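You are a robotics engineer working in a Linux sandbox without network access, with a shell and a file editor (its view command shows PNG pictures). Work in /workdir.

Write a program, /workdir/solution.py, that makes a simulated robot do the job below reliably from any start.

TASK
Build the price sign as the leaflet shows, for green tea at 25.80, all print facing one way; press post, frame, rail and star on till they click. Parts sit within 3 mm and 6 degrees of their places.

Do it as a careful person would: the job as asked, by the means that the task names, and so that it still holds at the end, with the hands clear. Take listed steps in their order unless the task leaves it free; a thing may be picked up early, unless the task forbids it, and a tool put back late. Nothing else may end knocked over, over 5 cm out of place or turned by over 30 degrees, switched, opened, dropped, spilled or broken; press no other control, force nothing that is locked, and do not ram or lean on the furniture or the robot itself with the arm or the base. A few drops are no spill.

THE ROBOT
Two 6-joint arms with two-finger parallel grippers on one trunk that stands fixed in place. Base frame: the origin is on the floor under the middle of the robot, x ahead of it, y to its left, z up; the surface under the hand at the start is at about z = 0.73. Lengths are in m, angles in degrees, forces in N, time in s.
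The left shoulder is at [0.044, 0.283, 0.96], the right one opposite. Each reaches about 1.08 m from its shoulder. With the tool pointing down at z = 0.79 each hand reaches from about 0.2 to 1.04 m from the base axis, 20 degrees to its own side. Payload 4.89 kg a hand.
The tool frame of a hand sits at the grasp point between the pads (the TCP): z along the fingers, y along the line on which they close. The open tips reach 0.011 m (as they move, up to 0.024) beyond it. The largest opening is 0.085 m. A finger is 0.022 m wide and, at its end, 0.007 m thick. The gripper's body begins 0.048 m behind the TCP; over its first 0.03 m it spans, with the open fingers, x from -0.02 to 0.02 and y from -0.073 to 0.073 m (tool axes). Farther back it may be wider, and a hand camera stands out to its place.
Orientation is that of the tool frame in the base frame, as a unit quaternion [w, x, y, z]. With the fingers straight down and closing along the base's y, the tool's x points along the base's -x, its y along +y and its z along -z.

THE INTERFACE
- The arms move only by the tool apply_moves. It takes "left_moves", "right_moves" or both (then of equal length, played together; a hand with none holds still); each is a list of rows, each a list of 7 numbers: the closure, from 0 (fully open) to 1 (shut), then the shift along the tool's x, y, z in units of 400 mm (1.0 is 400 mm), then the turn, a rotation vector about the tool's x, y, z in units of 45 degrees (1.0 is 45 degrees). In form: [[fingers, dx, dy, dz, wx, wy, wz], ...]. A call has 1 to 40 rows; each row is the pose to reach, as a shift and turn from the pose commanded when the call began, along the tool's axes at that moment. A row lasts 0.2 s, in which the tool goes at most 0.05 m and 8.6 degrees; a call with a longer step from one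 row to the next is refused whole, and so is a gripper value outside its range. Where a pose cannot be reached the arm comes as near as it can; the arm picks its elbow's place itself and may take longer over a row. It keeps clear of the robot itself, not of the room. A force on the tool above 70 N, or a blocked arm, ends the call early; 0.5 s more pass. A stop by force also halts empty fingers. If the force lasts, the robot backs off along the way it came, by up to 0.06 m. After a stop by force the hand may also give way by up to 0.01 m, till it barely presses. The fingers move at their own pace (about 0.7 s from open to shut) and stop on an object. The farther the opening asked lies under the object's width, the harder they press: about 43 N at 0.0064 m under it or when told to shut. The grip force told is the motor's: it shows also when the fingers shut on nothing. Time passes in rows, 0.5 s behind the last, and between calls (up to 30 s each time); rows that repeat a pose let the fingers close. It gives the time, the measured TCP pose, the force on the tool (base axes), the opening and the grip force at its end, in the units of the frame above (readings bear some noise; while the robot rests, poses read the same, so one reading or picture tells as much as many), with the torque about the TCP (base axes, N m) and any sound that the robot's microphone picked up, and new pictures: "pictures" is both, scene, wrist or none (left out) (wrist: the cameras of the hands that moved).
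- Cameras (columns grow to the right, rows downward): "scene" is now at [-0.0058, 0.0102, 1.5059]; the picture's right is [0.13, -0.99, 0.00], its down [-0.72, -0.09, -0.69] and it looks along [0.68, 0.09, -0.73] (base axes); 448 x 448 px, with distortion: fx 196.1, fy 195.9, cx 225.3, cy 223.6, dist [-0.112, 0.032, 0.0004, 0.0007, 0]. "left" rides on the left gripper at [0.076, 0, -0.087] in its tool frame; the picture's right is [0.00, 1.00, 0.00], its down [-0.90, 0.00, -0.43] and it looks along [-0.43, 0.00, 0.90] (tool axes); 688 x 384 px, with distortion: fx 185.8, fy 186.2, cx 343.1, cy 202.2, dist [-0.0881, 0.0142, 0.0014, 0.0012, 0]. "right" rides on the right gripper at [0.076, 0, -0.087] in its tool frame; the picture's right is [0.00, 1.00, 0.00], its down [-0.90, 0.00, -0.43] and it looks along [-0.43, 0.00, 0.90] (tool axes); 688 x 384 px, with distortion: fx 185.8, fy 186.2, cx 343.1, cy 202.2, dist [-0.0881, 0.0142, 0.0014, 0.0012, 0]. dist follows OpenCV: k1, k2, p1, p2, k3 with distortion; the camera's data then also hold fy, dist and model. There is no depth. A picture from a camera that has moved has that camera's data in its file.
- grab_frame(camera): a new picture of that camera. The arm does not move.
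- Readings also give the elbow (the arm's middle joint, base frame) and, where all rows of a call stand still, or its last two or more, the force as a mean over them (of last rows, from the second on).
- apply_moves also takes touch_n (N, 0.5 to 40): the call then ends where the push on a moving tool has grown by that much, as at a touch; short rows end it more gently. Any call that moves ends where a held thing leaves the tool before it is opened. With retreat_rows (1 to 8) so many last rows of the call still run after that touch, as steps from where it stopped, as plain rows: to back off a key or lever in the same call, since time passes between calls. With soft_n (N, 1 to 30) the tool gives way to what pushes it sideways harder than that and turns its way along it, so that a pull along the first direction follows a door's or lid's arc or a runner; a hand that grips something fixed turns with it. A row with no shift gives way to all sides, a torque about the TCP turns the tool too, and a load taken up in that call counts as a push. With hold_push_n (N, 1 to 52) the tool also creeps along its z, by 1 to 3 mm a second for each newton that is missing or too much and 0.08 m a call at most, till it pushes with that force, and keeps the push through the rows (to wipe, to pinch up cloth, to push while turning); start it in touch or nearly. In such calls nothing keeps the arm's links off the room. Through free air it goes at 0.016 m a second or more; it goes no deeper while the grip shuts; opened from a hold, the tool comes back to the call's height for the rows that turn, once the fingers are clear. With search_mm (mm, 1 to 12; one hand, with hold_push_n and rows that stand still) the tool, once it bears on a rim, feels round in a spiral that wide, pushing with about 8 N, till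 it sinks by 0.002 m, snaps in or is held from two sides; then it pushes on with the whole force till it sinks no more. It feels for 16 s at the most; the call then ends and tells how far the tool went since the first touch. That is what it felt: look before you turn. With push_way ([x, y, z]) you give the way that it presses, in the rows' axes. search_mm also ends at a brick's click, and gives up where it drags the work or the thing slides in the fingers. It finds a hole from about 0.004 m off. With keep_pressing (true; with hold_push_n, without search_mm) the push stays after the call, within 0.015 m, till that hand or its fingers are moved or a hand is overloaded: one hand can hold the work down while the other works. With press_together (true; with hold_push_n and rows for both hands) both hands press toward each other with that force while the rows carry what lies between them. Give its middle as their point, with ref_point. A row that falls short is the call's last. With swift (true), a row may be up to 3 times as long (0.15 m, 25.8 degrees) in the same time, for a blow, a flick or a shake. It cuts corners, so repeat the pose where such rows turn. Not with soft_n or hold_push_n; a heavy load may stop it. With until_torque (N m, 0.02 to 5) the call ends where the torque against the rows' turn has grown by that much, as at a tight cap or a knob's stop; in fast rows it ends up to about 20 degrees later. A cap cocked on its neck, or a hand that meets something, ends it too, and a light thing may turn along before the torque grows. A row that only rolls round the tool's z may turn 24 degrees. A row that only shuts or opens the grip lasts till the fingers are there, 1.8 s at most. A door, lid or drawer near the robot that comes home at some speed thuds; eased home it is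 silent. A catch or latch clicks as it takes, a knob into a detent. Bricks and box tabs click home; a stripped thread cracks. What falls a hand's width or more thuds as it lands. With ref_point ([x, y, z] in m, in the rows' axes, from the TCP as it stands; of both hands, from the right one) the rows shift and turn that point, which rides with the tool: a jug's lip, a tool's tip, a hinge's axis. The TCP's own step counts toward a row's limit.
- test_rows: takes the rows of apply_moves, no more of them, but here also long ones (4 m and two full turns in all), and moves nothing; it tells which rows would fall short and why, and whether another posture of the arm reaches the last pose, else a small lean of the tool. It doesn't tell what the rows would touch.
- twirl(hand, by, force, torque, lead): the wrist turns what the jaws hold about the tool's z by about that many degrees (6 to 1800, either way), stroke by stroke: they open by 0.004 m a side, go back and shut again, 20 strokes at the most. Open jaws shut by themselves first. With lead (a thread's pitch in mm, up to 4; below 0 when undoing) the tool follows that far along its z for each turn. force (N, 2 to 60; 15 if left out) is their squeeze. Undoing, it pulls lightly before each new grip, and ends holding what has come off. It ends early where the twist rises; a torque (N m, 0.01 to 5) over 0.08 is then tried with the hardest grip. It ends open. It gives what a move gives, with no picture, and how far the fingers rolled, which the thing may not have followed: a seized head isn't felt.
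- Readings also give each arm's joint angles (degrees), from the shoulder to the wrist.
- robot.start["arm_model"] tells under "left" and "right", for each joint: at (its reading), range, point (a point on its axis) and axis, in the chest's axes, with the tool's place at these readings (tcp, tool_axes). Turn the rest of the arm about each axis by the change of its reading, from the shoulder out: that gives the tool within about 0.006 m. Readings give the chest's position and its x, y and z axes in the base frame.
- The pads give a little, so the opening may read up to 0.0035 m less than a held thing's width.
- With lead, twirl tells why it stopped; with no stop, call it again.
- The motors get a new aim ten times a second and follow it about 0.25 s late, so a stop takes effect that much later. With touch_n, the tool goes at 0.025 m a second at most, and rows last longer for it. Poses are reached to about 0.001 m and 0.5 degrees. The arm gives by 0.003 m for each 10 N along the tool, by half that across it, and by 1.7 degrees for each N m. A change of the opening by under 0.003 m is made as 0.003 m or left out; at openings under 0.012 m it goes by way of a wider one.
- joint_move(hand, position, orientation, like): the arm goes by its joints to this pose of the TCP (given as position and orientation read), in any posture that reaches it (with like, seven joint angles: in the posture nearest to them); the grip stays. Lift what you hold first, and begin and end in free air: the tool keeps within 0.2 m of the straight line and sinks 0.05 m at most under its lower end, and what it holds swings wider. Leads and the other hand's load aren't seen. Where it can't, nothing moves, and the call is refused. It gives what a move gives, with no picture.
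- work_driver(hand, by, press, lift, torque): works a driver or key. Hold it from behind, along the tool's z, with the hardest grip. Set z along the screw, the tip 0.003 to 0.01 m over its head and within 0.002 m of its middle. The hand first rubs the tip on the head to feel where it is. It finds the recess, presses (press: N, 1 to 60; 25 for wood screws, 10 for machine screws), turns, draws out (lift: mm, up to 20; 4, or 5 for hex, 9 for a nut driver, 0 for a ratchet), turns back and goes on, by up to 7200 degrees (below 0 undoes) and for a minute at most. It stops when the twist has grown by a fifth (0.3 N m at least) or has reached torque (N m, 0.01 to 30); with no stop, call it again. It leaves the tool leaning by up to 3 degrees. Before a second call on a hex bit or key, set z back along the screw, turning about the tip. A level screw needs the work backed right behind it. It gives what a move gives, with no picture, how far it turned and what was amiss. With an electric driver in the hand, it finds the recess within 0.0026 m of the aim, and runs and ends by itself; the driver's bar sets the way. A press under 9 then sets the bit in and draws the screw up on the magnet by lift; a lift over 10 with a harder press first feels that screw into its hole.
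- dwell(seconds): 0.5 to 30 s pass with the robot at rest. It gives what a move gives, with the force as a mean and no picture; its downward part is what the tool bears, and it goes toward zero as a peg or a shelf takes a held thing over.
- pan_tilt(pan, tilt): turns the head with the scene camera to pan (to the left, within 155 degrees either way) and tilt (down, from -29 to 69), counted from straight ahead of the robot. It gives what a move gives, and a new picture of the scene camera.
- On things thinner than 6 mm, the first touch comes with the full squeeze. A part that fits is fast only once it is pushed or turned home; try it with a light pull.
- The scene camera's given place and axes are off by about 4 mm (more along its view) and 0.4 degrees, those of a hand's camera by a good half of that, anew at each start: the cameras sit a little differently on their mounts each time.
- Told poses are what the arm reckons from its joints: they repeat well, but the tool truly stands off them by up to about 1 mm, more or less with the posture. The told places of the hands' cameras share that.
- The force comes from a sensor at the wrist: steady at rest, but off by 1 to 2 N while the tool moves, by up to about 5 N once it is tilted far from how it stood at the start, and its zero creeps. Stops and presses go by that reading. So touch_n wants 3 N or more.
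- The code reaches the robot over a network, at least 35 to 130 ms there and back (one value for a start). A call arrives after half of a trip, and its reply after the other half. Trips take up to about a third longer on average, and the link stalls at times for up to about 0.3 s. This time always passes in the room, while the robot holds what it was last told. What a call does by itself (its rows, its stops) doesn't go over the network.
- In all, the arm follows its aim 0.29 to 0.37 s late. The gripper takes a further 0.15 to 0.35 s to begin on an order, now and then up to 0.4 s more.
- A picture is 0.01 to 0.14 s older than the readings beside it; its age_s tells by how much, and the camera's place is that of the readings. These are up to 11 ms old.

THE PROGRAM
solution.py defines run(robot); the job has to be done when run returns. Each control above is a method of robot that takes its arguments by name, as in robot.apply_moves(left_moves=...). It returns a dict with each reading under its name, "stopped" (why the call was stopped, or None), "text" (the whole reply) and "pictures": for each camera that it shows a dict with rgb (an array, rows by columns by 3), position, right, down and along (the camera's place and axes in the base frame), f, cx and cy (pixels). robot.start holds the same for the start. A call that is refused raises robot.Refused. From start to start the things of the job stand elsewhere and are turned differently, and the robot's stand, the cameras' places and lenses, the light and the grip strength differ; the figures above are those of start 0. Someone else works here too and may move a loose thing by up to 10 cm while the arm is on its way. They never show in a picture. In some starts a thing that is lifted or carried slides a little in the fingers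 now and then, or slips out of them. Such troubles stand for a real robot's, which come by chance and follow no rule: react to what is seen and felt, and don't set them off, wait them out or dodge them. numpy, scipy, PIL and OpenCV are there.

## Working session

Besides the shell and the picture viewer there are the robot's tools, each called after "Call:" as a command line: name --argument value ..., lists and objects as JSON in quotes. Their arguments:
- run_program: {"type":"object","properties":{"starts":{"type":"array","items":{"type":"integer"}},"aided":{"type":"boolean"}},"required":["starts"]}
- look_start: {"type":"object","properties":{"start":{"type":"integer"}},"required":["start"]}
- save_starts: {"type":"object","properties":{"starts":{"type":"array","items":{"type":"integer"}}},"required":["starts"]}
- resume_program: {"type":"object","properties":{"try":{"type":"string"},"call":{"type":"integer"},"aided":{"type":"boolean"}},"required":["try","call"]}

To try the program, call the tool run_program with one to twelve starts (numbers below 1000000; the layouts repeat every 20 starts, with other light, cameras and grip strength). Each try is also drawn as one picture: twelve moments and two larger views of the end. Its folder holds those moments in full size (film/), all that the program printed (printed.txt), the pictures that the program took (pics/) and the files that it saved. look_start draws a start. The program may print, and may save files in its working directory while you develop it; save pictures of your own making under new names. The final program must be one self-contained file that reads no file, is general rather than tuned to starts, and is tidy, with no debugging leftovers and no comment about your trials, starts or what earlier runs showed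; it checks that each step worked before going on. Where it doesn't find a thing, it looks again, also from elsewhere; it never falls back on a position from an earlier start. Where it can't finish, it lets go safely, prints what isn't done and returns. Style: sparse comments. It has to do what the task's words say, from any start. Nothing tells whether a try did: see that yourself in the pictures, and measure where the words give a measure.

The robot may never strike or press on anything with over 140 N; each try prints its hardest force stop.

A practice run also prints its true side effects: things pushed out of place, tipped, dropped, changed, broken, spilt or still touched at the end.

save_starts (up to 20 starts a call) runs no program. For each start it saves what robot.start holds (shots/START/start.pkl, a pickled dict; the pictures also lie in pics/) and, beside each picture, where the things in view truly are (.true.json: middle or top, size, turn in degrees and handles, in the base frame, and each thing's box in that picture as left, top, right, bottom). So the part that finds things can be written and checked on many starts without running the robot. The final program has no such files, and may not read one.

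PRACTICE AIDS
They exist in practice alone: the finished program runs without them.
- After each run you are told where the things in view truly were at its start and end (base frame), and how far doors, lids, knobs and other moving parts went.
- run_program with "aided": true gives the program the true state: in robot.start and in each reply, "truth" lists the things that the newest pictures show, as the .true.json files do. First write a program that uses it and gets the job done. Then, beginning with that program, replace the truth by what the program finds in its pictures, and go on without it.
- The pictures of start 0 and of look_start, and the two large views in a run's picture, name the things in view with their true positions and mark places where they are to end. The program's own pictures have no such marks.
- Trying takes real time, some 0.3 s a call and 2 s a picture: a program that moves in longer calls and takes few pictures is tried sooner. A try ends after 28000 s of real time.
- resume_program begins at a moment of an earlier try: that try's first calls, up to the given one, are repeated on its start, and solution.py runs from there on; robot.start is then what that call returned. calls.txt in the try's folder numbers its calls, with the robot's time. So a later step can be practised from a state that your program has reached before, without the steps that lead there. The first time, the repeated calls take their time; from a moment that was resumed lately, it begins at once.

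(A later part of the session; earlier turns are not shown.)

Call:
run_program --starts '[0,1,2,3,4,5,6,7,8,9]'

```text
start 0: the program crashed; ended at 19 s after 13 calls; force stops 0; side effects: none; picture: runs/009_start0/film.png
truly, at the start (base frame, m): sign foot middle [0.565, 0.104, 0.746], turned -90.0 degrees; figure eight tile middle [0.636, -0.098, 0.768], turned -89.0 degrees; point tile middle [0.638, -0.206, 0.768], turned -89.0 degrees; figure two tile middle [0.639, -0.26, 0.768], turned -89.0 degrees; figure zero tile middle [0.692, -0.118, 0.79], turned -89.0 degrees; white currency tile middle [0.694, -0.176, 0.79], turned -89.0 degrees; figure five tile middle [0.696, -0.292, 0.79], turned -89.0 degrees; green tea card middle [0.678, 0.402, 0.766], turned -88.0 degrees; sign post middle [0.771, -0.007, 0.745], turned 96.0 degrees; sign frame middle [0.789, 0.28, 0.813], turned -105.0 degrees; top rail middle [0.571, 0.392, 0.743], turned -90.0 degrees; orange star middle [0.805, -0.17, 0.772], turned -84.0 degrees; figure six tile middle [0.641, -0.314, 0.768], turned -89.0 degrees; peach tea card middle [0.629, 0.4, 0.766], turned -88.0 degrees; figure nine tile middle [0.695, -0.234, 0.79], turned -89.0 degrees; frame rest middle [0.789, 0.28, 0.747], turned -105.0 degrees
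truly, at the end (base frame, m): sign foot middle [0.565, 0.104, 0.746], turned -90.0 degrees; figure eight tile middle [0.636, -0.098, 0.768], turned -89.0 degrees; point tile middle [0.638, -0.206, 0.768], turned -89.0 degrees; figure two tile middle [0.639, -0.26, 0.768], turned -89.0 degrees; figure zero tile middle [0.692, -0.118, 0.79], turned -89.0 degrees; white currency tile middle [0.694, -0.176, 0.79], turned -89.0 degrees; figure five tile middle [0.696, -0.292, 0.79], turned -89.0 degrees; green tea card middle [0.678, 0.402, 0.766], turned -88.0 degrees; sign post middle [0.771, -0.007, 0.745], turned 96.0 degrees; sign frame middle [0.789, 0.28, 0.813], turned -105.0 degrees; top rail middle [0.571, 0.392, 0.743], turned -90.0 degrees; orange star middle [0.805, -0.17, 0.772], turned -84.0 degrees; figure nine tile middle [0.695, -0.234, 0.79], turned -89.0 degrees; figure three tile middle [0.637, -0.152, 0.768], turned -89.0 degrees; tile rack middle [0.666, -0.206, 0.752], turned -89.0 degrees; figure six tile middle [0.641, -0.314, 0.768], turned -89.0 degrees
table 0.28500000000000014 1.0850000000000009 -0.48999999999999966 0.7150000000000015
left [0.51257963 0.3325     0.99816785] [-0.12312175 -0.17912679  2.21651096  0.28591664  1.53590907 -0.11809957]
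left [0.67899403 0.4125     1.04382431] [-0.19586557  0.36172717  1.3654427  -0.12842453  1.5962015  -0.19423192]
left [0.77571904 0.2325     1.03189376] [ 0.06637249  0.8942336   0.50392984 -0.35707003  1.54756716  0.06218046]
right [ 0.51257963 -0.1075      0.99816785] [0.40899288 0.07466642 1.97275318 0.26537232 1.68398665 0.39386947]
right [ 0.67899403 -0.1875      1.04382431] [ 0.1479448   0.46123453  1.22182699 -0.12948578  1.55155483  0.14669727]
right [ 0.77571904 -0.0075      1.03189376] None
Traceback (most recent call last):
  File "solution.py", line 878, in run
    rig.travel(hand, T)
    ~~~~~~~~~~^^^^^^^^^
  File "solution.py", line 815, in travel
    raise Trouble(f"no clear way for the {hand} hand")
<run_path>.Trouble: no clear way for the right hand

start 1: the program ran to its end; ended at 24 s after 16 calls; force stops 0; side effects: none; picture: runs/009_start1/film.png
truly, at the start (base frame, m): sign foot middle [0.51, 0.062, 0.746], turned -66.0 degrees; figure eight tile middle [0.47, -0.094, 0.768], turned -88.0 degrees; point tile middle [0.474, -0.202, 0.768], turned -88.0 degrees; figure two tile middle [0.475, -0.256, 0.768], turned -88.0 degrees; figure zero tile middle [0.527, -0.114, 0.79], turned -88.0 degrees; white currency tile middle [0.529, -0.172, 0.79], turned -88.0 degrees; figure five tile middle [0.532, -0.288, 0.79], turned -88.0 degrees; green tea card middle [0.579, 0.355, 0.766], turned -90.0 degrees; sign post middle [0.618, -0.255, 0.74], turned -17.0 degrees; sign frame middle [0.769, 0.393, 0.803], turned 176.0 degrees; top rail middle [0.467, 0.339, 0.743], turned -96.0 degrees; orange star middle [0.706, -0.179, 0.772], turned -88.0 degrees; figure nine tile middle [0.531, -0.23, 0.79], turned -88.0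 degrees; post rack middle [0.704, -0.144, 0.742], turned -88.0 degrees; tile rack middle [0.502, -0.201, 0.752], turned -88.0 degrees; figure six tile middle [0.477, -0.31, 0.768], turned -88.0 degrees
truly, at the end (base frame, m): sign foot middle [0.51, 0.062, 0.746], turned -66.0 degrees; figure eight tile middle [0.47, -0.094, 0.768], turned -88.0 degrees; point tile middle [0.474, -0.202, 0.768], turned -88.0 degrees; figure two tile middle [0.475, -0.256, 0.768], turned -88.0 degrees; figure zero tile middle [0.527, -0.114, 0.79], turned -88.0 degrees; white currency tile middle [0.529, -0.172, 0.79], turned -88.0 degrees; figure five tile middle [0.532, -0.288, 0.79], turned -88.0 degrees; green tea card middle [0.579, 0.355, 0.766], turned -90.0 degrees; sign post middle [0.618, -0.255, 0.74], turned -17.0 degrees; sign frame middle [0.769, 0.393, 0.803], turned 176.0 degrees; top rail middle [0.467, 0.339, 0.743], turned -96.0 degrees; orange star middle [0.706, -0.179, 0.772], turned -88.0 degrees; figure six tile middle [0.477, -0.31, 0.768], turned -88.0 degrees; peach tea card middle [0.529, 0.355, 0.766], turned -90.0 degrees; figure nine tile middle [0.531, -0.23, 0.79], turned -88.0 degrees; card rack middle [0.554, 0.355, 0.742], turned -90.0 degrees
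table 0.18500000000000008 0.9800000000000008 -0.5399999999999997 0.6750000000000015
left [0.41257963 0.2875     0.99816785] [-0.00593921 -0.4303693   2.37808509  0.28797452  1.56910951 -0.00569464]
left [0.57899403 0.3675     1.04382431] [-0.14995537  0.12912898  1.65929926 -0.12944715  1.59029739 -0.14869138]
left [0.67571904 0.1875     1.03189376] [ 0.13762798  0.6012233   1.01305672 -0.35468713  1.5227315   0.12901189]
right [ 0.41257963 -0.1525      0.99816785] [ 0.40544912 -0.19353234  2.22170965  0.26575943  1.68305657  0.39042809]
right [ 0.57899403 -0.2325      1.04382431] [ 0.0960917   0.19701105  1.57935468 -0.13030265  1.55827281  0.09527461]
right [ 0.67571904 -0.0525      1.03189376] [ 0.31315282  0.76497627  0.74074185 -0.34174511  1.46270118  0.29448279]

start 2: the program crashed; ended at 8 s after 6 calls; force stops 0; side effects: none; picture: runs/009_start2/film.png
truly, at the start (base frame, m): sign foot middle [0.625, -0.013, 0.746], turned -145.0 degrees; figure eight tile middle [0.645, -0.193, 0.768], turned -92.0 degrees; point tile middle [0.642, -0.3, 0.768], turned -92.0 degrees; figure two tile middle [0.64, -0.354, 0.768], turned -92.0 degrees; figure zero tile middle [0.7, -0.215, 0.79], turned -92.0 degrees; white currency tile middle [0.699, -0.273, 0.79], turned -92.0 degrees; figure five tile middle [0.695, -0.389, 0.79], turned -92.0 degrees; green tea card middle [0.68, 0.277, 0.766], turned -86.0 degrees; sign post middle [0.825, 0.003, 0.74], turned -96.0 degrees; sign frame middle [0.8, 0.284, 0.813], turned -87.0 degrees; top rail middle [0.566, 0.285, 0.743], turned -95.0 degrees; orange star middle [0.811, -0.319, 0.772], turned -73.0 degrees; figure nine tile middle [0.697, -0.331, 0.79], turned -92.0 degrees;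 figure three tile middle [0.643, -0.246, 0.768], turned -92.0 degrees; figure six tile middle [0.639, -0.408, 0.768], turned -92.0 degrees; tile rack middle [0.67, -0.301, 0.752], turned -92.0 degrees
truly, at the end (base frame, m): sign foot middle [0.625, -0.013, 0.746], turned -145.0 degrees; figure eight tile middle [0.645, -0.193, 0.768], turned -92.0 degrees; point tile middle [0.642, -0.3, 0.768], turned -92.0 degrees; figure two tile middle [0.64, -0.354, 0.768], turned -92.0 degrees; figure zero tile middle [0.7, -0.215, 0.79], turned -92.0 degrees; white currency tile middle [0.699, -0.273, 0.79], turned -92.0 degrees; figure five tile middle [0.695, -0.389, 0.79], turned -92.0 degrees; green tea card middle [0.68, 0.277, 0.766], turned -86.0 degrees; sign post middle [0.825, 0.003, 0.74], turned -96.0 degrees; sign frame middle [0.8, 0.284, 0.813], turned -87.0 degrees; top rail middle [0.566, 0.285, 0.743], turned -95.0 degrees; orange star middle [0.811, -0.319, 0.772], turned -73.0 degrees; peach tea card middle [0.63, 0.274, 0.766], turned -86.0 degrees; card rack middle [0.655, 0.276, 0.742], turned -86.0 degrees; frame rest middle [0.8, 0.284, 0.747], turned -87.0 degrees; figure six tile middle [0.639, -0.408, 0.768], turned -92.0 degrees
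table 0.28500000000000014 1.080000000000001 -0.6299999999999998 0.5800000000000013
left [0.51257963 0.195      0.99816785] [ 0.22449681 -0.04424751  2.09817265  0.28113206  1.63406484  0.21554144]
left [0.67899403 0.275      1.04382431] [ 0.01705795  0.40053667  1.30988092 -0.13088087  1.56856992  0.01691205]
left [0.77571904 0.095      1.03189376] None
Traceback (most recent call last):
  File "solution.py", line 878, in run
    rig.travel(hand, T)
    ~~~~~~~~~~^^^^^^^^^
  File "solution.py", line 815, in travel
    raise Trouble(f"no clear way for the {hand} hand")
<run_path>.Trouble: no clear way for the left hand

start 3: the program crashed; ended at 17 s after 13 calls; force stops 0; side effects: none; picture: runs/009_start3/film.png
truly, at the start (base frame, m): sign foot middle [0.664, 0.111, 0.746], turned -96.0 degrees; figure eight tile middle [0.606, -0.046, 0.768], turned -79.0 degrees; point tile middle [0.627, -0.152, 0.768], turned -79.0 degrees; figure two tile middle [0.637, -0.205, 0.768], turned -79.0 degrees; figure zero tile middle [0.665, -0.055, 0.79], turned -79.0 degrees; white currency tile middle [0.676, -0.112, 0.79], turned -79.0 degrees; figure five tile middle [0.699, -0.226, 0.79], turned -79.0 degrees; green tea card middle [0.714, 0.398, 0.766], turned -82.0 degrees; sign post middle [0.849, 0.133, 0.74], turned 76.0 degrees; sign frame middle [0.812, 0.321, 0.813], turned -91.0 degrees; top rail middle [0.577, 0.392, 0.743], turned -84.0 degrees; orange star middle [0.827, -0.169, 0.772], turned -90.0 degrees; peach tea card middle [0.665, 0.391, 0.766], turned -82.0 degrees; figure nine tile middle [0.687, -0.169, 0.79], turned -79.0 degrees; figure six tile middle [0.648, -0.258, 0.768], turned -79.0 degrees; figure three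 tile middle [0.616, -0.099, 0.768], turned -79.0 degrees
truly, at the end (base frame, m): sign foot middle [0.664, 0.111, 0.746], turned -96.0 degrees; figure eight tile middle [0.606, -0.046, 0.768], turned -79.0 degrees; point tile middle [0.627, -0.152, 0.768], turned -79.0 degrees; figure two tile middle [0.637, -0.205, 0.768], turned -79.0 degrees; figure zero tile middle [0.665, -0.055, 0.79], turned -79.0 degrees; white currency tile middle [0.676, -0.112, 0.79], turned -79.0 degrees; figure five tile middle [0.699, -0.226, 0.79], turned -79.0 degrees; green tea card middle [0.714, 0.398, 0.766], turned -82.0 degrees; sign post middle [0.849, 0.133, 0.74], turned 76.0 degrees; sign frame middle [0.812, 0.321, 0.813], turned -91.0 degrees; top rail middle [0.577, 0.392, 0.743], turned -84.0 degrees; orange star middle [0.827, -0.169, 0.772], turned -90.0 degrees; figure nine tile middle [0.687, -0.169, 0.79], turned -79.0 degrees; figure six tile middle [0.648, -0.258, 0.768], turned -79.0 degrees; tile rack middle [0.654, -0.146, 0.752], turned -79.0 degrees; figure three tile middle [0.616, -0.099, 0.768], turned -79.0 degrees
table 0.28500000000000014 1.0750000000000008 -0.5349999999999997 0.6600000000000014
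left [0.51257963 0.2825     0.99816785] [ 0.00878149 -0.14058709  2.18553544  0.28796883  1.57329038  0.00841989]
left [0.67899403 0.3625     1.04382431] [-0.11867504  0.36762677  1.35656864 -0.12998937  1.58625081 -0.11766915]
left [0.77571904 0.1825     1.03189376] [ 0.12708949  0.96414584  0.37237734 -0.35514432  1.52639378  0.11911964]
right [ 0.51257963 -0.1575      0.99816785] [0.3076171  0.0046525  2.04906097 0.27514816 1.65689925 0.29568904]
right [ 0.67899403 -0.2375      1.04382431] [ 0.07392145  0.42313265  1.27767574 -0.13054627  1.56115628  0.07329132]
right [ 0.77571904 -0.0575      1.03189376] None
Traceback (most recent call last):
  File "solution.py", line 878, in run
    rig.travel(hand, T)
    ~~~~~~~~~~^^^^^^^^^
  File "solution.py", line 815, in travel
    raise Trouble(f"no clear way for the {hand} hand")
<run_path>.Trouble: no clear way for the right hand

start 4: the program crashed; ended at 18 s after 13 calls; force stops 0; side effects: none; picture: runs/009_start4/film.png
truly, at the start (base frame, m): sign foot middle [0.661, 0.065, 0.746], turned 83.0 degrees; figure eight tile middle [0.593, -0.104, 0.768], turned -95.0 degrees; point tile middle [0.584, -0.212, 0.768], turned -95.0 degrees; figure two tile middle [0.579, -0.266, 0.768], turned -95.0 degrees; figure zero tile middle [0.647, -0.13, 0.79], turned -95.0 degrees; white currency tile middle [0.642, -0.187, 0.79], turned -95.0 degrees; figure five tile middle [0.632, -0.303, 0.79], turned -95.0 degrees; green tea card middle [0.684, 0.361, 0.766], turned -86.0 degrees; sign post middle [0.727, -0.163, 0.74], turned 120.0 degrees; sign frame middle [0.869, 0.423, 0.809], turned -8.0 degrees; top rail middle [0.573, 0.366, 0.743], turned -91.0 degrees; orange star middle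 [0.806, -0.171, 0.772], turned -88.0 degrees; peach tea card middle [0.634, 0.357, 0.766], turned -86.0 degrees; figure nine tile middle [0.637, -0.245, 0.79], turned -95.0 degrees; figure six tile middle [0.575, -0.319, 0.768], turned -95.0 degrees; card rack middle [0.659, 0.359, 0.742], turned -86.0 degrees
truly, at the end (base frame, m): sign foot middle [0.661, 0.065, 0.746], turned 83.0 degrees; figure eight tile middle [0.593, -0.104, 0.768], turned -95.0 degrees; point tile middle [0.584, -0.212, 0.768], turned -95.0 degrees; figure two tile middle [0.579, -0.266, 0.768], turned -95.0 degrees; figure zero tile middle [0.647, -0.13, 0.79], turned -95.0 degrees; white currency tile middle [0.642, -0.187, 0.79], turned -95.0 degrees; figure five tile middle [0.632, -0.303, 0.79], turned -95.0 degrees; green tea card middle [0.684, 0.361, 0.766], turned -86.0 degrees; sign post middle [0.727, -0.163, 0.74], turned 120.0 degrees; sign frame middle [0.869, 0.423, 0.809], turned -8.0 degrees; top rail middle [0.573, 0.366, 0.743], turned -91.0 degrees; orange star middle [0.806, -0.171, 0.772], turned -88.0 degrees; figure nine tile middle [0.637, -0.245, 0.79], turned -95.0 degrees; figure three tile middle [0.588, -0.158, 0.768], turned -95.0 degrees; tile rack middle [0.612, -0.214, 0.752], turned -95.0 degrees; figure six tile middle [0.575, -0.319, 0.768], turned -95.0 degrees
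table 0.28500000000000014 1.0650000000000008 -0.5399999999999997 0.6700000000000014
left [0.51257963 0.285      0.99816785] [ 0.00251493 -0.1434565   2.18758142  0.28797847  1.57151061  0.00241137]
left [0.67899403 0.365      1.04382431] [-0.12243774  0.36657832  1.35769854 -0.12993079  1.58673843 -0.12140058]
left [0.77571904 0.185      1.03189376] [ 0.12420034  0.95888691  0.38205663 -0.35526332  1.52739857  0.11640822]
right [ 0.51257963 -0.155       0.99816785] [0.31302297 0.00755487 2.0456916  0.27469522 1.65836679 0.30091158]
right [ 0.67899403 -0.235       1.04382431] [ 0.07768832  0.42446353  1.27544559 -0.13050935  1.56066599  0.07702632]
right [ 0.77571904 -0.055       1.03189376] None
Traceback (most recent call last):
  File "solution.py", line 878, in run
    rig.travel(hand, T)
    ~~~~~~~~~~^^^^^^^^^
  File "solution.py", line 815, in travel
    raise Trouble(f"no clear way for the {hand} hand")
<run_path>.Trouble: no clear way for the right hand

start 5: the program crashed; ended at 8 s after 6 calls; force stops 0; side effects: none; picture: runs/009_start5/film.png
truly, at the start (base frame, m): sign foot middle [0.778, 0.021, 0.746], turned -20.0 degrees; figure eight tile middle [0.712, -0.157, 0.768], turned -115.0 degrees; point tile middle [0.666, -0.254, 0.768], turned -115.0 degrees; figure two tile middle [0.643, -0.303, 0.768], turned -115.0 degrees; figure zero tile middle [0.754, -0.199, 0.79], turned -115.0 degrees; white currency tile middle [0.729, -0.252, 0.79], turned -115.0 degrees; figure five tile middle [0.68, -0.357, 0.79], turned -115.0 degrees; green tea card middle [0.731, 0.276, 0.766], turned -95.0 degrees; sign post middle [0.923, -0.239, 0.74], turned 86.0 degrees; sign frame middle [0.914, 0.289, 0.809], turned 173.0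 degrees; top rail middle [0.617, 0.314, 0.743], turned -94.0 degrees; orange star middle [0.845, -0.25, 0.772], turned -90.0 degrees; peach tea card middle [0.681, 0.28, 0.766], turned -95.0 degrees; figure six tile middle [0.62, -0.352, 0.768], turned -115.0 degrees; card rack middle [0.706, 0.278, 0.742], turned -95.0 degrees; figure nine tile middle [0.704, -0.304, 0.79], turned -115.0 degrees
truly, at the end (base frame, m): sign foot middle [0.778, 0.021, 0.746], turned -20.0 degrees; figure eight tile middle [0.712, -0.157, 0.768], turned -115.0 degrees; point tile middle [0.666, -0.254, 0.768], turned -115.0 degrees; figure two tile middle [0.643, -0.303, 0.768], turned -115.0 degrees; figure zero tile middle [0.754, -0.199, 0.79], turned -115.0 degrees; white currency tile middle [0.729, -0.252, 0.79], turned -115.0 degrees; figure five tile middle [0.68, -0.357, 0.79], turned -115.0 degrees; green tea card middle [0.731, 0.276, 0.766], turned -95.0 degrees; sign post middle [0.923, -0.239, 0.74], turned 86.0 degrees; sign frame middle [0.914, 0.289, 0.809], turned 173.0 degrees; top rail middle [0.617, 0.314, 0.743], turned -94.0 degrees; orange star middle [0.845, -0.25, 0.772], turned -90.0 degrees; peach tea card middle [0.681, 0.28, 0.766], turned -95.0 degrees; card rack middle [0.706, 0.278, 0.742], turned -95.0 degrees; frame rest middle [0.848, 0.297, 0.747], turned -85.0 degrees; figure six tile middle [0.62, -0.352, 0.768], turned -115.0 degrees
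table 0.3300000000000002 1.1250000000000009 -0.5749999999999997 0.6250000000000012
left [0.55757963 0.245      0.99816785] [9.42044955e-02 1.63033130e-03 2.05481282e+00 2.86771441e-01
 1.59751547e+00 9.03466537e-02]
left [0.72399403 0.325      1.04382431] [-0.05616852  0.48925865  1.17923259 -0.1306956   1.578124   -0.05568899]
left [0.82071904 0.145      1.03189376] None
Traceback (most recent call last):
  File "solution.py", line 878, in run
    rig.travel(hand, T)
    ~~~~~~~~~~^^^^^^^^^
  File "solution.py", line 815, in travel
    raise Trouble(f"no clear way for the {hand} hand")
<run_path>.Trouble: no clear way for the left hand

start 6: the program crashed; ended at 18 s after 13 calls; force stops 0; side effects: none; picture: runs/009_start6/film.png
truly, at the start (base frame, m): sign foot middle [0.661, 0.144, 0.746], turned 106.0 degrees; figure eight tile middle [0.611, -0.08, 0.768], turned -97.0 degrees; point tile middle [0.598, -0.188, 0.768], turned -97.0 degrees; figure two tile middle [0.591, -0.241, 0.768], turned -97.0 degrees; figure zero tile middle [0.664, -0.108, 0.79], turned -97.0 degrees; white currency tile middle [0.657, -0.166, 0.79], turned -97.0 degrees; figure five tile middle [0.643, -0.281, 0.79], turned -97.0 degrees; green tea card middle [0.645, 0.389, 0.766], turned -86.0 degrees; sign post middle [0.592, 0.0, 0.74], turned -171.0 degrees; sign frame middle [0.742, 0.416, 0.813], turned -96.0 degrees; top rail middle [0.514, 0.314, 0.743], turned 89.0 degrees; orange star middle [0.759, -0.192, 0.772], turned -95.0 degrees; figure nine tile middle [0.65, -0.223, 0.79], turned -97.0 degrees; figure three tile middle [0.604, -0.134, 0.768], turned -97.0 degrees; tile rack middle [0.625, -0.191, 0.752], turned -97.0 degrees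; figure six tile middle [0.585, -0.295, 0.768], turned -97.0 degrees
truly, at the end (base frame, m): sign foot middle [0.661, 0.144, 0.746], turned 106.0 degrees; figure eight tile middle [0.611, -0.08, 0.768], turned -97.0 degrees; point tile middle [0.598, -0.188, 0.768], turned -97.0 degrees; figure two tile middle [0.591, -0.241, 0.768], turned -97.0 degrees; figure zero tile middle [0.664, -0.108, 0.79], turned -97.0 degrees; white currency tile middle [0.657, -0.166, 0.79], turned -97.0 degrees; figure five tile middle [0.643, -0.281, 0.79], turned -97.0 degrees; green tea card middle [0.645, 0.389, 0.766], turned -86.0 degrees; sign post middle [0.592, 0.0, 0.74], turned -171.0 degrees; sign frame middle [0.742, 0.416, 0.813], turned -96.0 degrees; top rail middle [0.514, 0.314, 0.743], turned 89.0 degrees; orange star middle [0.759, -0.192, 0.772], turned -95.0 degrees; figure nine tile middle [0.65, -0.223, 0.79], turned -97.0 degrees; figure three tile middle [0.604, -0.134, 0.768], turned -97.0 degrees; tile rack middle [0.625, -0.191, 0.752], turned -97.0 degrees; figure six tile middle [0.585, -0.295, 0.768], turned -97.0 degrees
table 0.24000000000000013 1.0350000000000008 -0.46999999999999964 0.7350000000000015
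left [0.46757963 0.3525     0.99816785] [-0.20226259 -0.32396788  2.31703157  0.28241889  1.51371053 -0.19414536]
left [0.63399403 0.4325     1.04382431] [-0.24403218  0.25377318  1.50974786 -0.12706358  1.60233894 -0.24202536]
left [0.73071904 0.2525     1.03189376] [ 0.04391849  0.70833971  0.83527353 -0.35747615  1.55542009  0.04114047]
right [ 0.46757963 -0.0875      0.99816785] [0.49028631 0.02475641 2.02314636 0.25560312 1.70493494 0.47302377]
right [ 0.63399403 -0.1675      1.04382431] [ 0.1896698   0.37481657  1.3470552  -0.12857823  1.54618514  0.1880853 ]
right [0.73071904 0.0125     1.03189376] None
Traceback (most recent call last):
  File "solution.py", line 878, in run
    rig.travel(hand, T)
    ~~~~~~~~~~^^^^^^^^^
  File "solution.py", line 815, in travel
    raise Trouble(f"no clear way for the {hand} hand")
<run_path>.Trouble: no clear way for the right hand

start 7: the program crashed; ended at 17 s after 13 calls; force stops 0; side effects: none; picture: runs/009_start7/film.png
truly, at the start (base frame, m): sign foot middle [0.726, 0.077, 0.746], turned 37.0 degrees; figure eight tile middle [0.59, -0.134, 0.768], turned -86.0 degrees; point tile middle [0.598, -0.242, 0.768], turned -86.0 degrees; figure two tile middle [0.602, -0.295, 0.768], turned -86.0 degrees; figure zero tile middle [0.647, -0.151, 0.79], turned -86.0 degrees; white currency tile middle [0.652, -0.209, 0.79], turned -86.0 degrees; figure five tile middle [0.66, -0.324, 0.79], turned -86.0 degrees; green tea card middle [0.675, 0.331, 0.766], turned -87.0 degrees; sign post middle [0.726, -0.083, 0.74], turned 60.0 degrees; sign frame middle [0.784, 0.359, 0.813], turned -99.0 degrees; top rail middle [0.569, 0.299, 0.743], turned 93.0 degrees; orange star middle [0.815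, -0.194, 0.772], turned -83.0 degrees; figure nine tile middle [0.656, -0.266, 0.79], turned -86.0 degrees; figure three tile middle [0.594, -0.188, 0.768], turned -86.0 degrees; figure six tile middle [0.606, -0.349, 0.768], turned -86.0 degrees; tile rack middle [0.626, -0.24, 0.752], turned -86.0 degrees
truly, at the end (base frame, m): sign foot middle [0.726, 0.077, 0.746], turned 37.0 degrees; figure eight tile middle [0.59, -0.134, 0.768], turned -86.0 degrees; point tile middle [0.598, -0.242, 0.768], turned -86.0 degrees; figure two tile middle [0.602, -0.295, 0.768], turned -86.0 degrees; figure zero tile middle [0.647, -0.151, 0.79], turned -86.0 degrees; white currency tile middle [0.652, -0.209, 0.79], turned -86.0 degrees; figure five tile middle [0.66, -0.324, 0.79], turned -86.0 degrees; green tea card middle [0.675, 0.331, 0.766], turned -87.0 degrees; sign post middle [0.726, -0.083, 0.74], turned 60.0 degrees; sign frame middle [0.784, 0.359, 0.813], turned -99.0 degrees; top rail middle [0.569, 0.299, 0.743], turned 93.0 degrees; orange star middle [0.815, -0.194, 0.772], turned -83.0 degrees; figure nine tile middle [0.656, -0.266, 0.79], turned -86.0 degrees; figure three tile middle [0.594, -0.188, 0.768], turned -86.0 degrees; tile rack middle [0.626, -0.24, 0.752], turned -86.0 degrees; figure six tile middle [0.606, -0.349, 0.768], turned -86.0 degrees
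table 0.29000000000000015 1.0950000000000009 -0.5349999999999997 0.6750000000000015
left [0.51757963 0.29       0.99816785] [-0.01061663 -0.13475019  2.18046412  0.28796398  1.56778109 -0.01017946]
left [0.68399403 0.37       1.04382431] [-0.12931005  0.37788906  1.34198059 -0.12981911  1.58762847 -0.12821592]
left [0.78071904 0.19       1.03189376] [ 0.11734089  0.98135481  0.33882947 -0.35553489  1.52978543  0.1099717 ]
right [ 0.51757963 -0.15        0.99816785] [0.32016998 0.02424133 2.02832901 0.27408451 1.66030335 0.30781828]
right [ 0.68399403 -0.23        1.04382431] [ 0.08464781  0.43968305  1.25314959 -0.13043632  1.55976054  0.08392705]
right [ 0.78071904 -0.05        1.03189376] None
Traceback (most recent call last):
  File "solution.py", line 878, in run
    rig.travel(hand, T)
    ~~~~~~~~~~^^^^^^^^^
  File "solution.py", line 815, in travel
    raise Trouble(f"no clear way for the {hand} hand")
<run_path>.Trouble: no clear way for the right hand

start 8: the program ran to its end; ended at 26 s after 16 calls; force stops 0; side effects: none; picture: runs/009_start8/film.png
truly, at the start (base frame, m): sign foot middle [0.576, 0.094, 0.746], turned 65.0 degrees; figure eight tile middle [0.492, -0.118, 0.768], turned -73.0 degrees; point tile middle [0.524, -0.221, 0.768], turned -73.0 degrees; figure two tile middle [0.539, -0.273, 0.768], turned -73.0 degrees; figure zero tile middle [0.551, -0.122, 0.79], turned -73.0 degrees; white currency tile middle [0.568, -0.177, 0.79], turned -73.0 degrees; figure five tile middle [0.603, -0.288, 0.79], turned -73.0 degrees; green tea card middle [0.575, 0.378, 0.766], turned -92.0 degrees; sign post middle [0.728, 0.073, 0.74], turned -162.0 degrees; sign frame middle [0.686, 0.372, 0.813], turned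 -102.0 degrees; top rail middle [0.466, 0.365, 0.743], turned -91.0 degrees; orange star middle [0.694, -0.253, 0.772], turned -90.0 degrees; peach tea card middle [0.525, 0.38, 0.766], turned -92.0 degrees; figure six tile middle [0.555, -0.324, 0.768], turned -73.0 degrees; figure nine tile middle [0.586, -0.233, 0.79], turned -73.0 degrees; card rack middle [0.55, 0.379, 0.742], turned -92.0 degrees
truly, at the end (base frame, m): sign foot middle [0.576, 0.094, 0.746], turned 65.0 degrees; figure eight tile middle [0.492, -0.118, 0.768], turned -73.0 degrees; point tile middle [0.524, -0.221, 0.768], turned -73.0 degrees; figure two tile middle [0.539, -0.273, 0.768], turned -73.0 degrees; figure zero tile middle [0.551, -0.122, 0.79], turned -73.0 degrees; white currency tile middle [0.568, -0.177, 0.79], turned -73.0 degrees; figure five tile middle [0.603, -0.288, 0.79], turned -73.0 degrees; green tea card middle [0.575, 0.378, 0.766], turned -92.0 degrees; sign post middle [0.728, 0.073, 0.74], turned -162.0 degrees; sign frame middle [0.686, 0.372, 0.813], turned -102.0 degrees; top rail middle [0.466, 0.365, 0.743], turned -91.0 degrees; orange star middle [0.694, -0.253, 0.772], turned -90.0 degrees; peach tea card middle [0.525, 0.38, 0.766], turned -92.0 degrees; figure six tile middle [0.555, -0.324, 0.768], turned -73.0 degrees; card rack middle [0.55, 0.379, 0.742], turned -92.0 degrees; figure nine tile middle [0.586, -0.233, 0.79], turned -73.0 degrees
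table 0.1950000000000001 0.9850000000000008 -0.5349999999999997 0.6750000000000015
left [0.42257963 0.29       0.99816785] [-0.01375226 -0.40102355  2.36360078  0.28795358  1.56689059 -0.013186  ]
left [0.58899403 0.37       1.04382431] [-0.15144493  0.15287454  1.63280445 -0.1294182   1.59048965 -0.15016877]
left [0.68571904 0.19       1.03189376] [ 0.1325862   0.6267597   0.97236256 -0.35491039  1.52448303  0.12427886]
right [ 0.42257963 -0.15        0.99816785] [ 0.4004549  -0.1680808   2.20246594  0.26629945  1.68174357  0.38557939]
right [ 0.58899403 -0.23        1.04382431] [ 0.09836192  0.22153046  1.54975212 -0.13027412  1.55797786  0.09752577]
right [ 0.68571904 -0.05        1.03189376] [ 0.31196784  0.80155588  0.6766378  -0.34186603  1.46309837  0.29335984]

start 9: the program ran to its end; ended at 22 s after 16 calls; force stops 0; side effects: none; picture: runs/009_start9/film.png
truly, at the start (base frame, m): sign foot middle [0.588, 0.004, 0.746], turned -85.0 degrees; figure eight tile middle [0.489, -0.144, 0.768], turned -88.0 degrees; point tile middle [0.492, -0.252, 0.768], turned -88.0 degrees; figure two tile middle [0.493, -0.306, 0.768], turned -88.0 degrees; figure zero tile middle [0.545, -0.163, 0.79], turned -88.0 degrees; white currency tile middle [0.547, -0.221, 0.79], turned -88.0 degrees; figure five tile middle [0.55, -0.337, 0.79], turned -88.0 degrees; green tea card middle [0.59, 0.329, 0.766], turned -92.0 degrees; sign post middle [0.538, 0.146, 0.74], turned -149.0 degrees; sign frame middle [0.683, 0.311, 0.813], turned -94.0 degrees; top rail middle [0.464, 0.278, 0.743], turned 89.0 degrees; orange star middle [0.648, -0.316, 0.772], turned -98.0 degrees; figure nine tile middle [0.549, -0.279, 0.79], turned -88.0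 degrees; post rack middle [0.653, -0.282, 0.742], turned -98.0 degrees; figure six tile middle [0.495, -0.36, 0.768], turned -88.0 degrees; tile rack middle [0.52, -0.251, 0.752], turned -88.0 degrees
truly, at the end (base frame, m): sign foot middle [0.588, 0.004, 0.746], turned -85.0 degrees; figure eight tile middle [0.489, -0.144, 0.768], turned -88.0 degrees; point tile middle [0.492, -0.252, 0.768], turned -88.0 degrees; figure two tile middle [0.493, -0.306, 0.768], turned -88.0 degrees; figure zero tile middle [0.545, -0.163, 0.79], turned -88.0 degrees; white currency tile middle [0.547, -0.221, 0.79], turned -88.0 degrees; figure five tile middle [0.55, -0.337, 0.79], turned -88.0 degrees; green tea card middle [0.59, 0.329, 0.766], turned -92.0 degrees; sign post middle [0.538, 0.146, 0.74], turned -149.0 degrees; sign frame middle [0.683, 0.311, 0.813], turned -94.0 degrees; top rail middle [0.464, 0.278, 0.743], turned 89.0 degrees; orange star middle [0.648, -0.316, 0.772], turned -98.0 degrees; figure six tile middle [0.495, -0.36, 0.768], turned -88.0 degrees; figure nine tile middle [0.549, -0.279, 0.79], turned -88.0 degrees; peach tea card middle [0.54, 0.33, 0.766], turned -92.0 degrees; figure three tile middle [0.49, -0.198, 0.768], turned -88.0 degrees
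table 0.19000000000000009 0.9900000000000008 -0.5699999999999997 0.6400000000000013
left [0.41757963 0.255      0.99816785] [ 0.10438712 -0.36470935  2.34198158  0.28649634  1.60039438  0.10011771]
left [0.58399403 0.335      1.04382431] [-0.08892553  0.15017772  1.63480263 -0.13038833  1.58238841 -0.08816872]
left [0.68071904 0.155      1.03189376] [ 0.18055951  0.64570129  0.94092606 -0.35244924  1.50786455  0.16934955]
right [ 0.41757963 -0.185       0.99816785] [ 0.31477307 -0.24330241  2.26073139  0.27454693  1.65884139  0.30260262]
right [ 0.58399403 -0.265       1.04382431] [ 0.03755833  0.18526767  1.59325634 -0.13080843  1.56589511  0.03723731]
right [ 0.68071904 -0.085       1.03189376] [ 0.27085909  0.7306075   0.79927177 -0.34577986  1.47695742  0.25446002]
```

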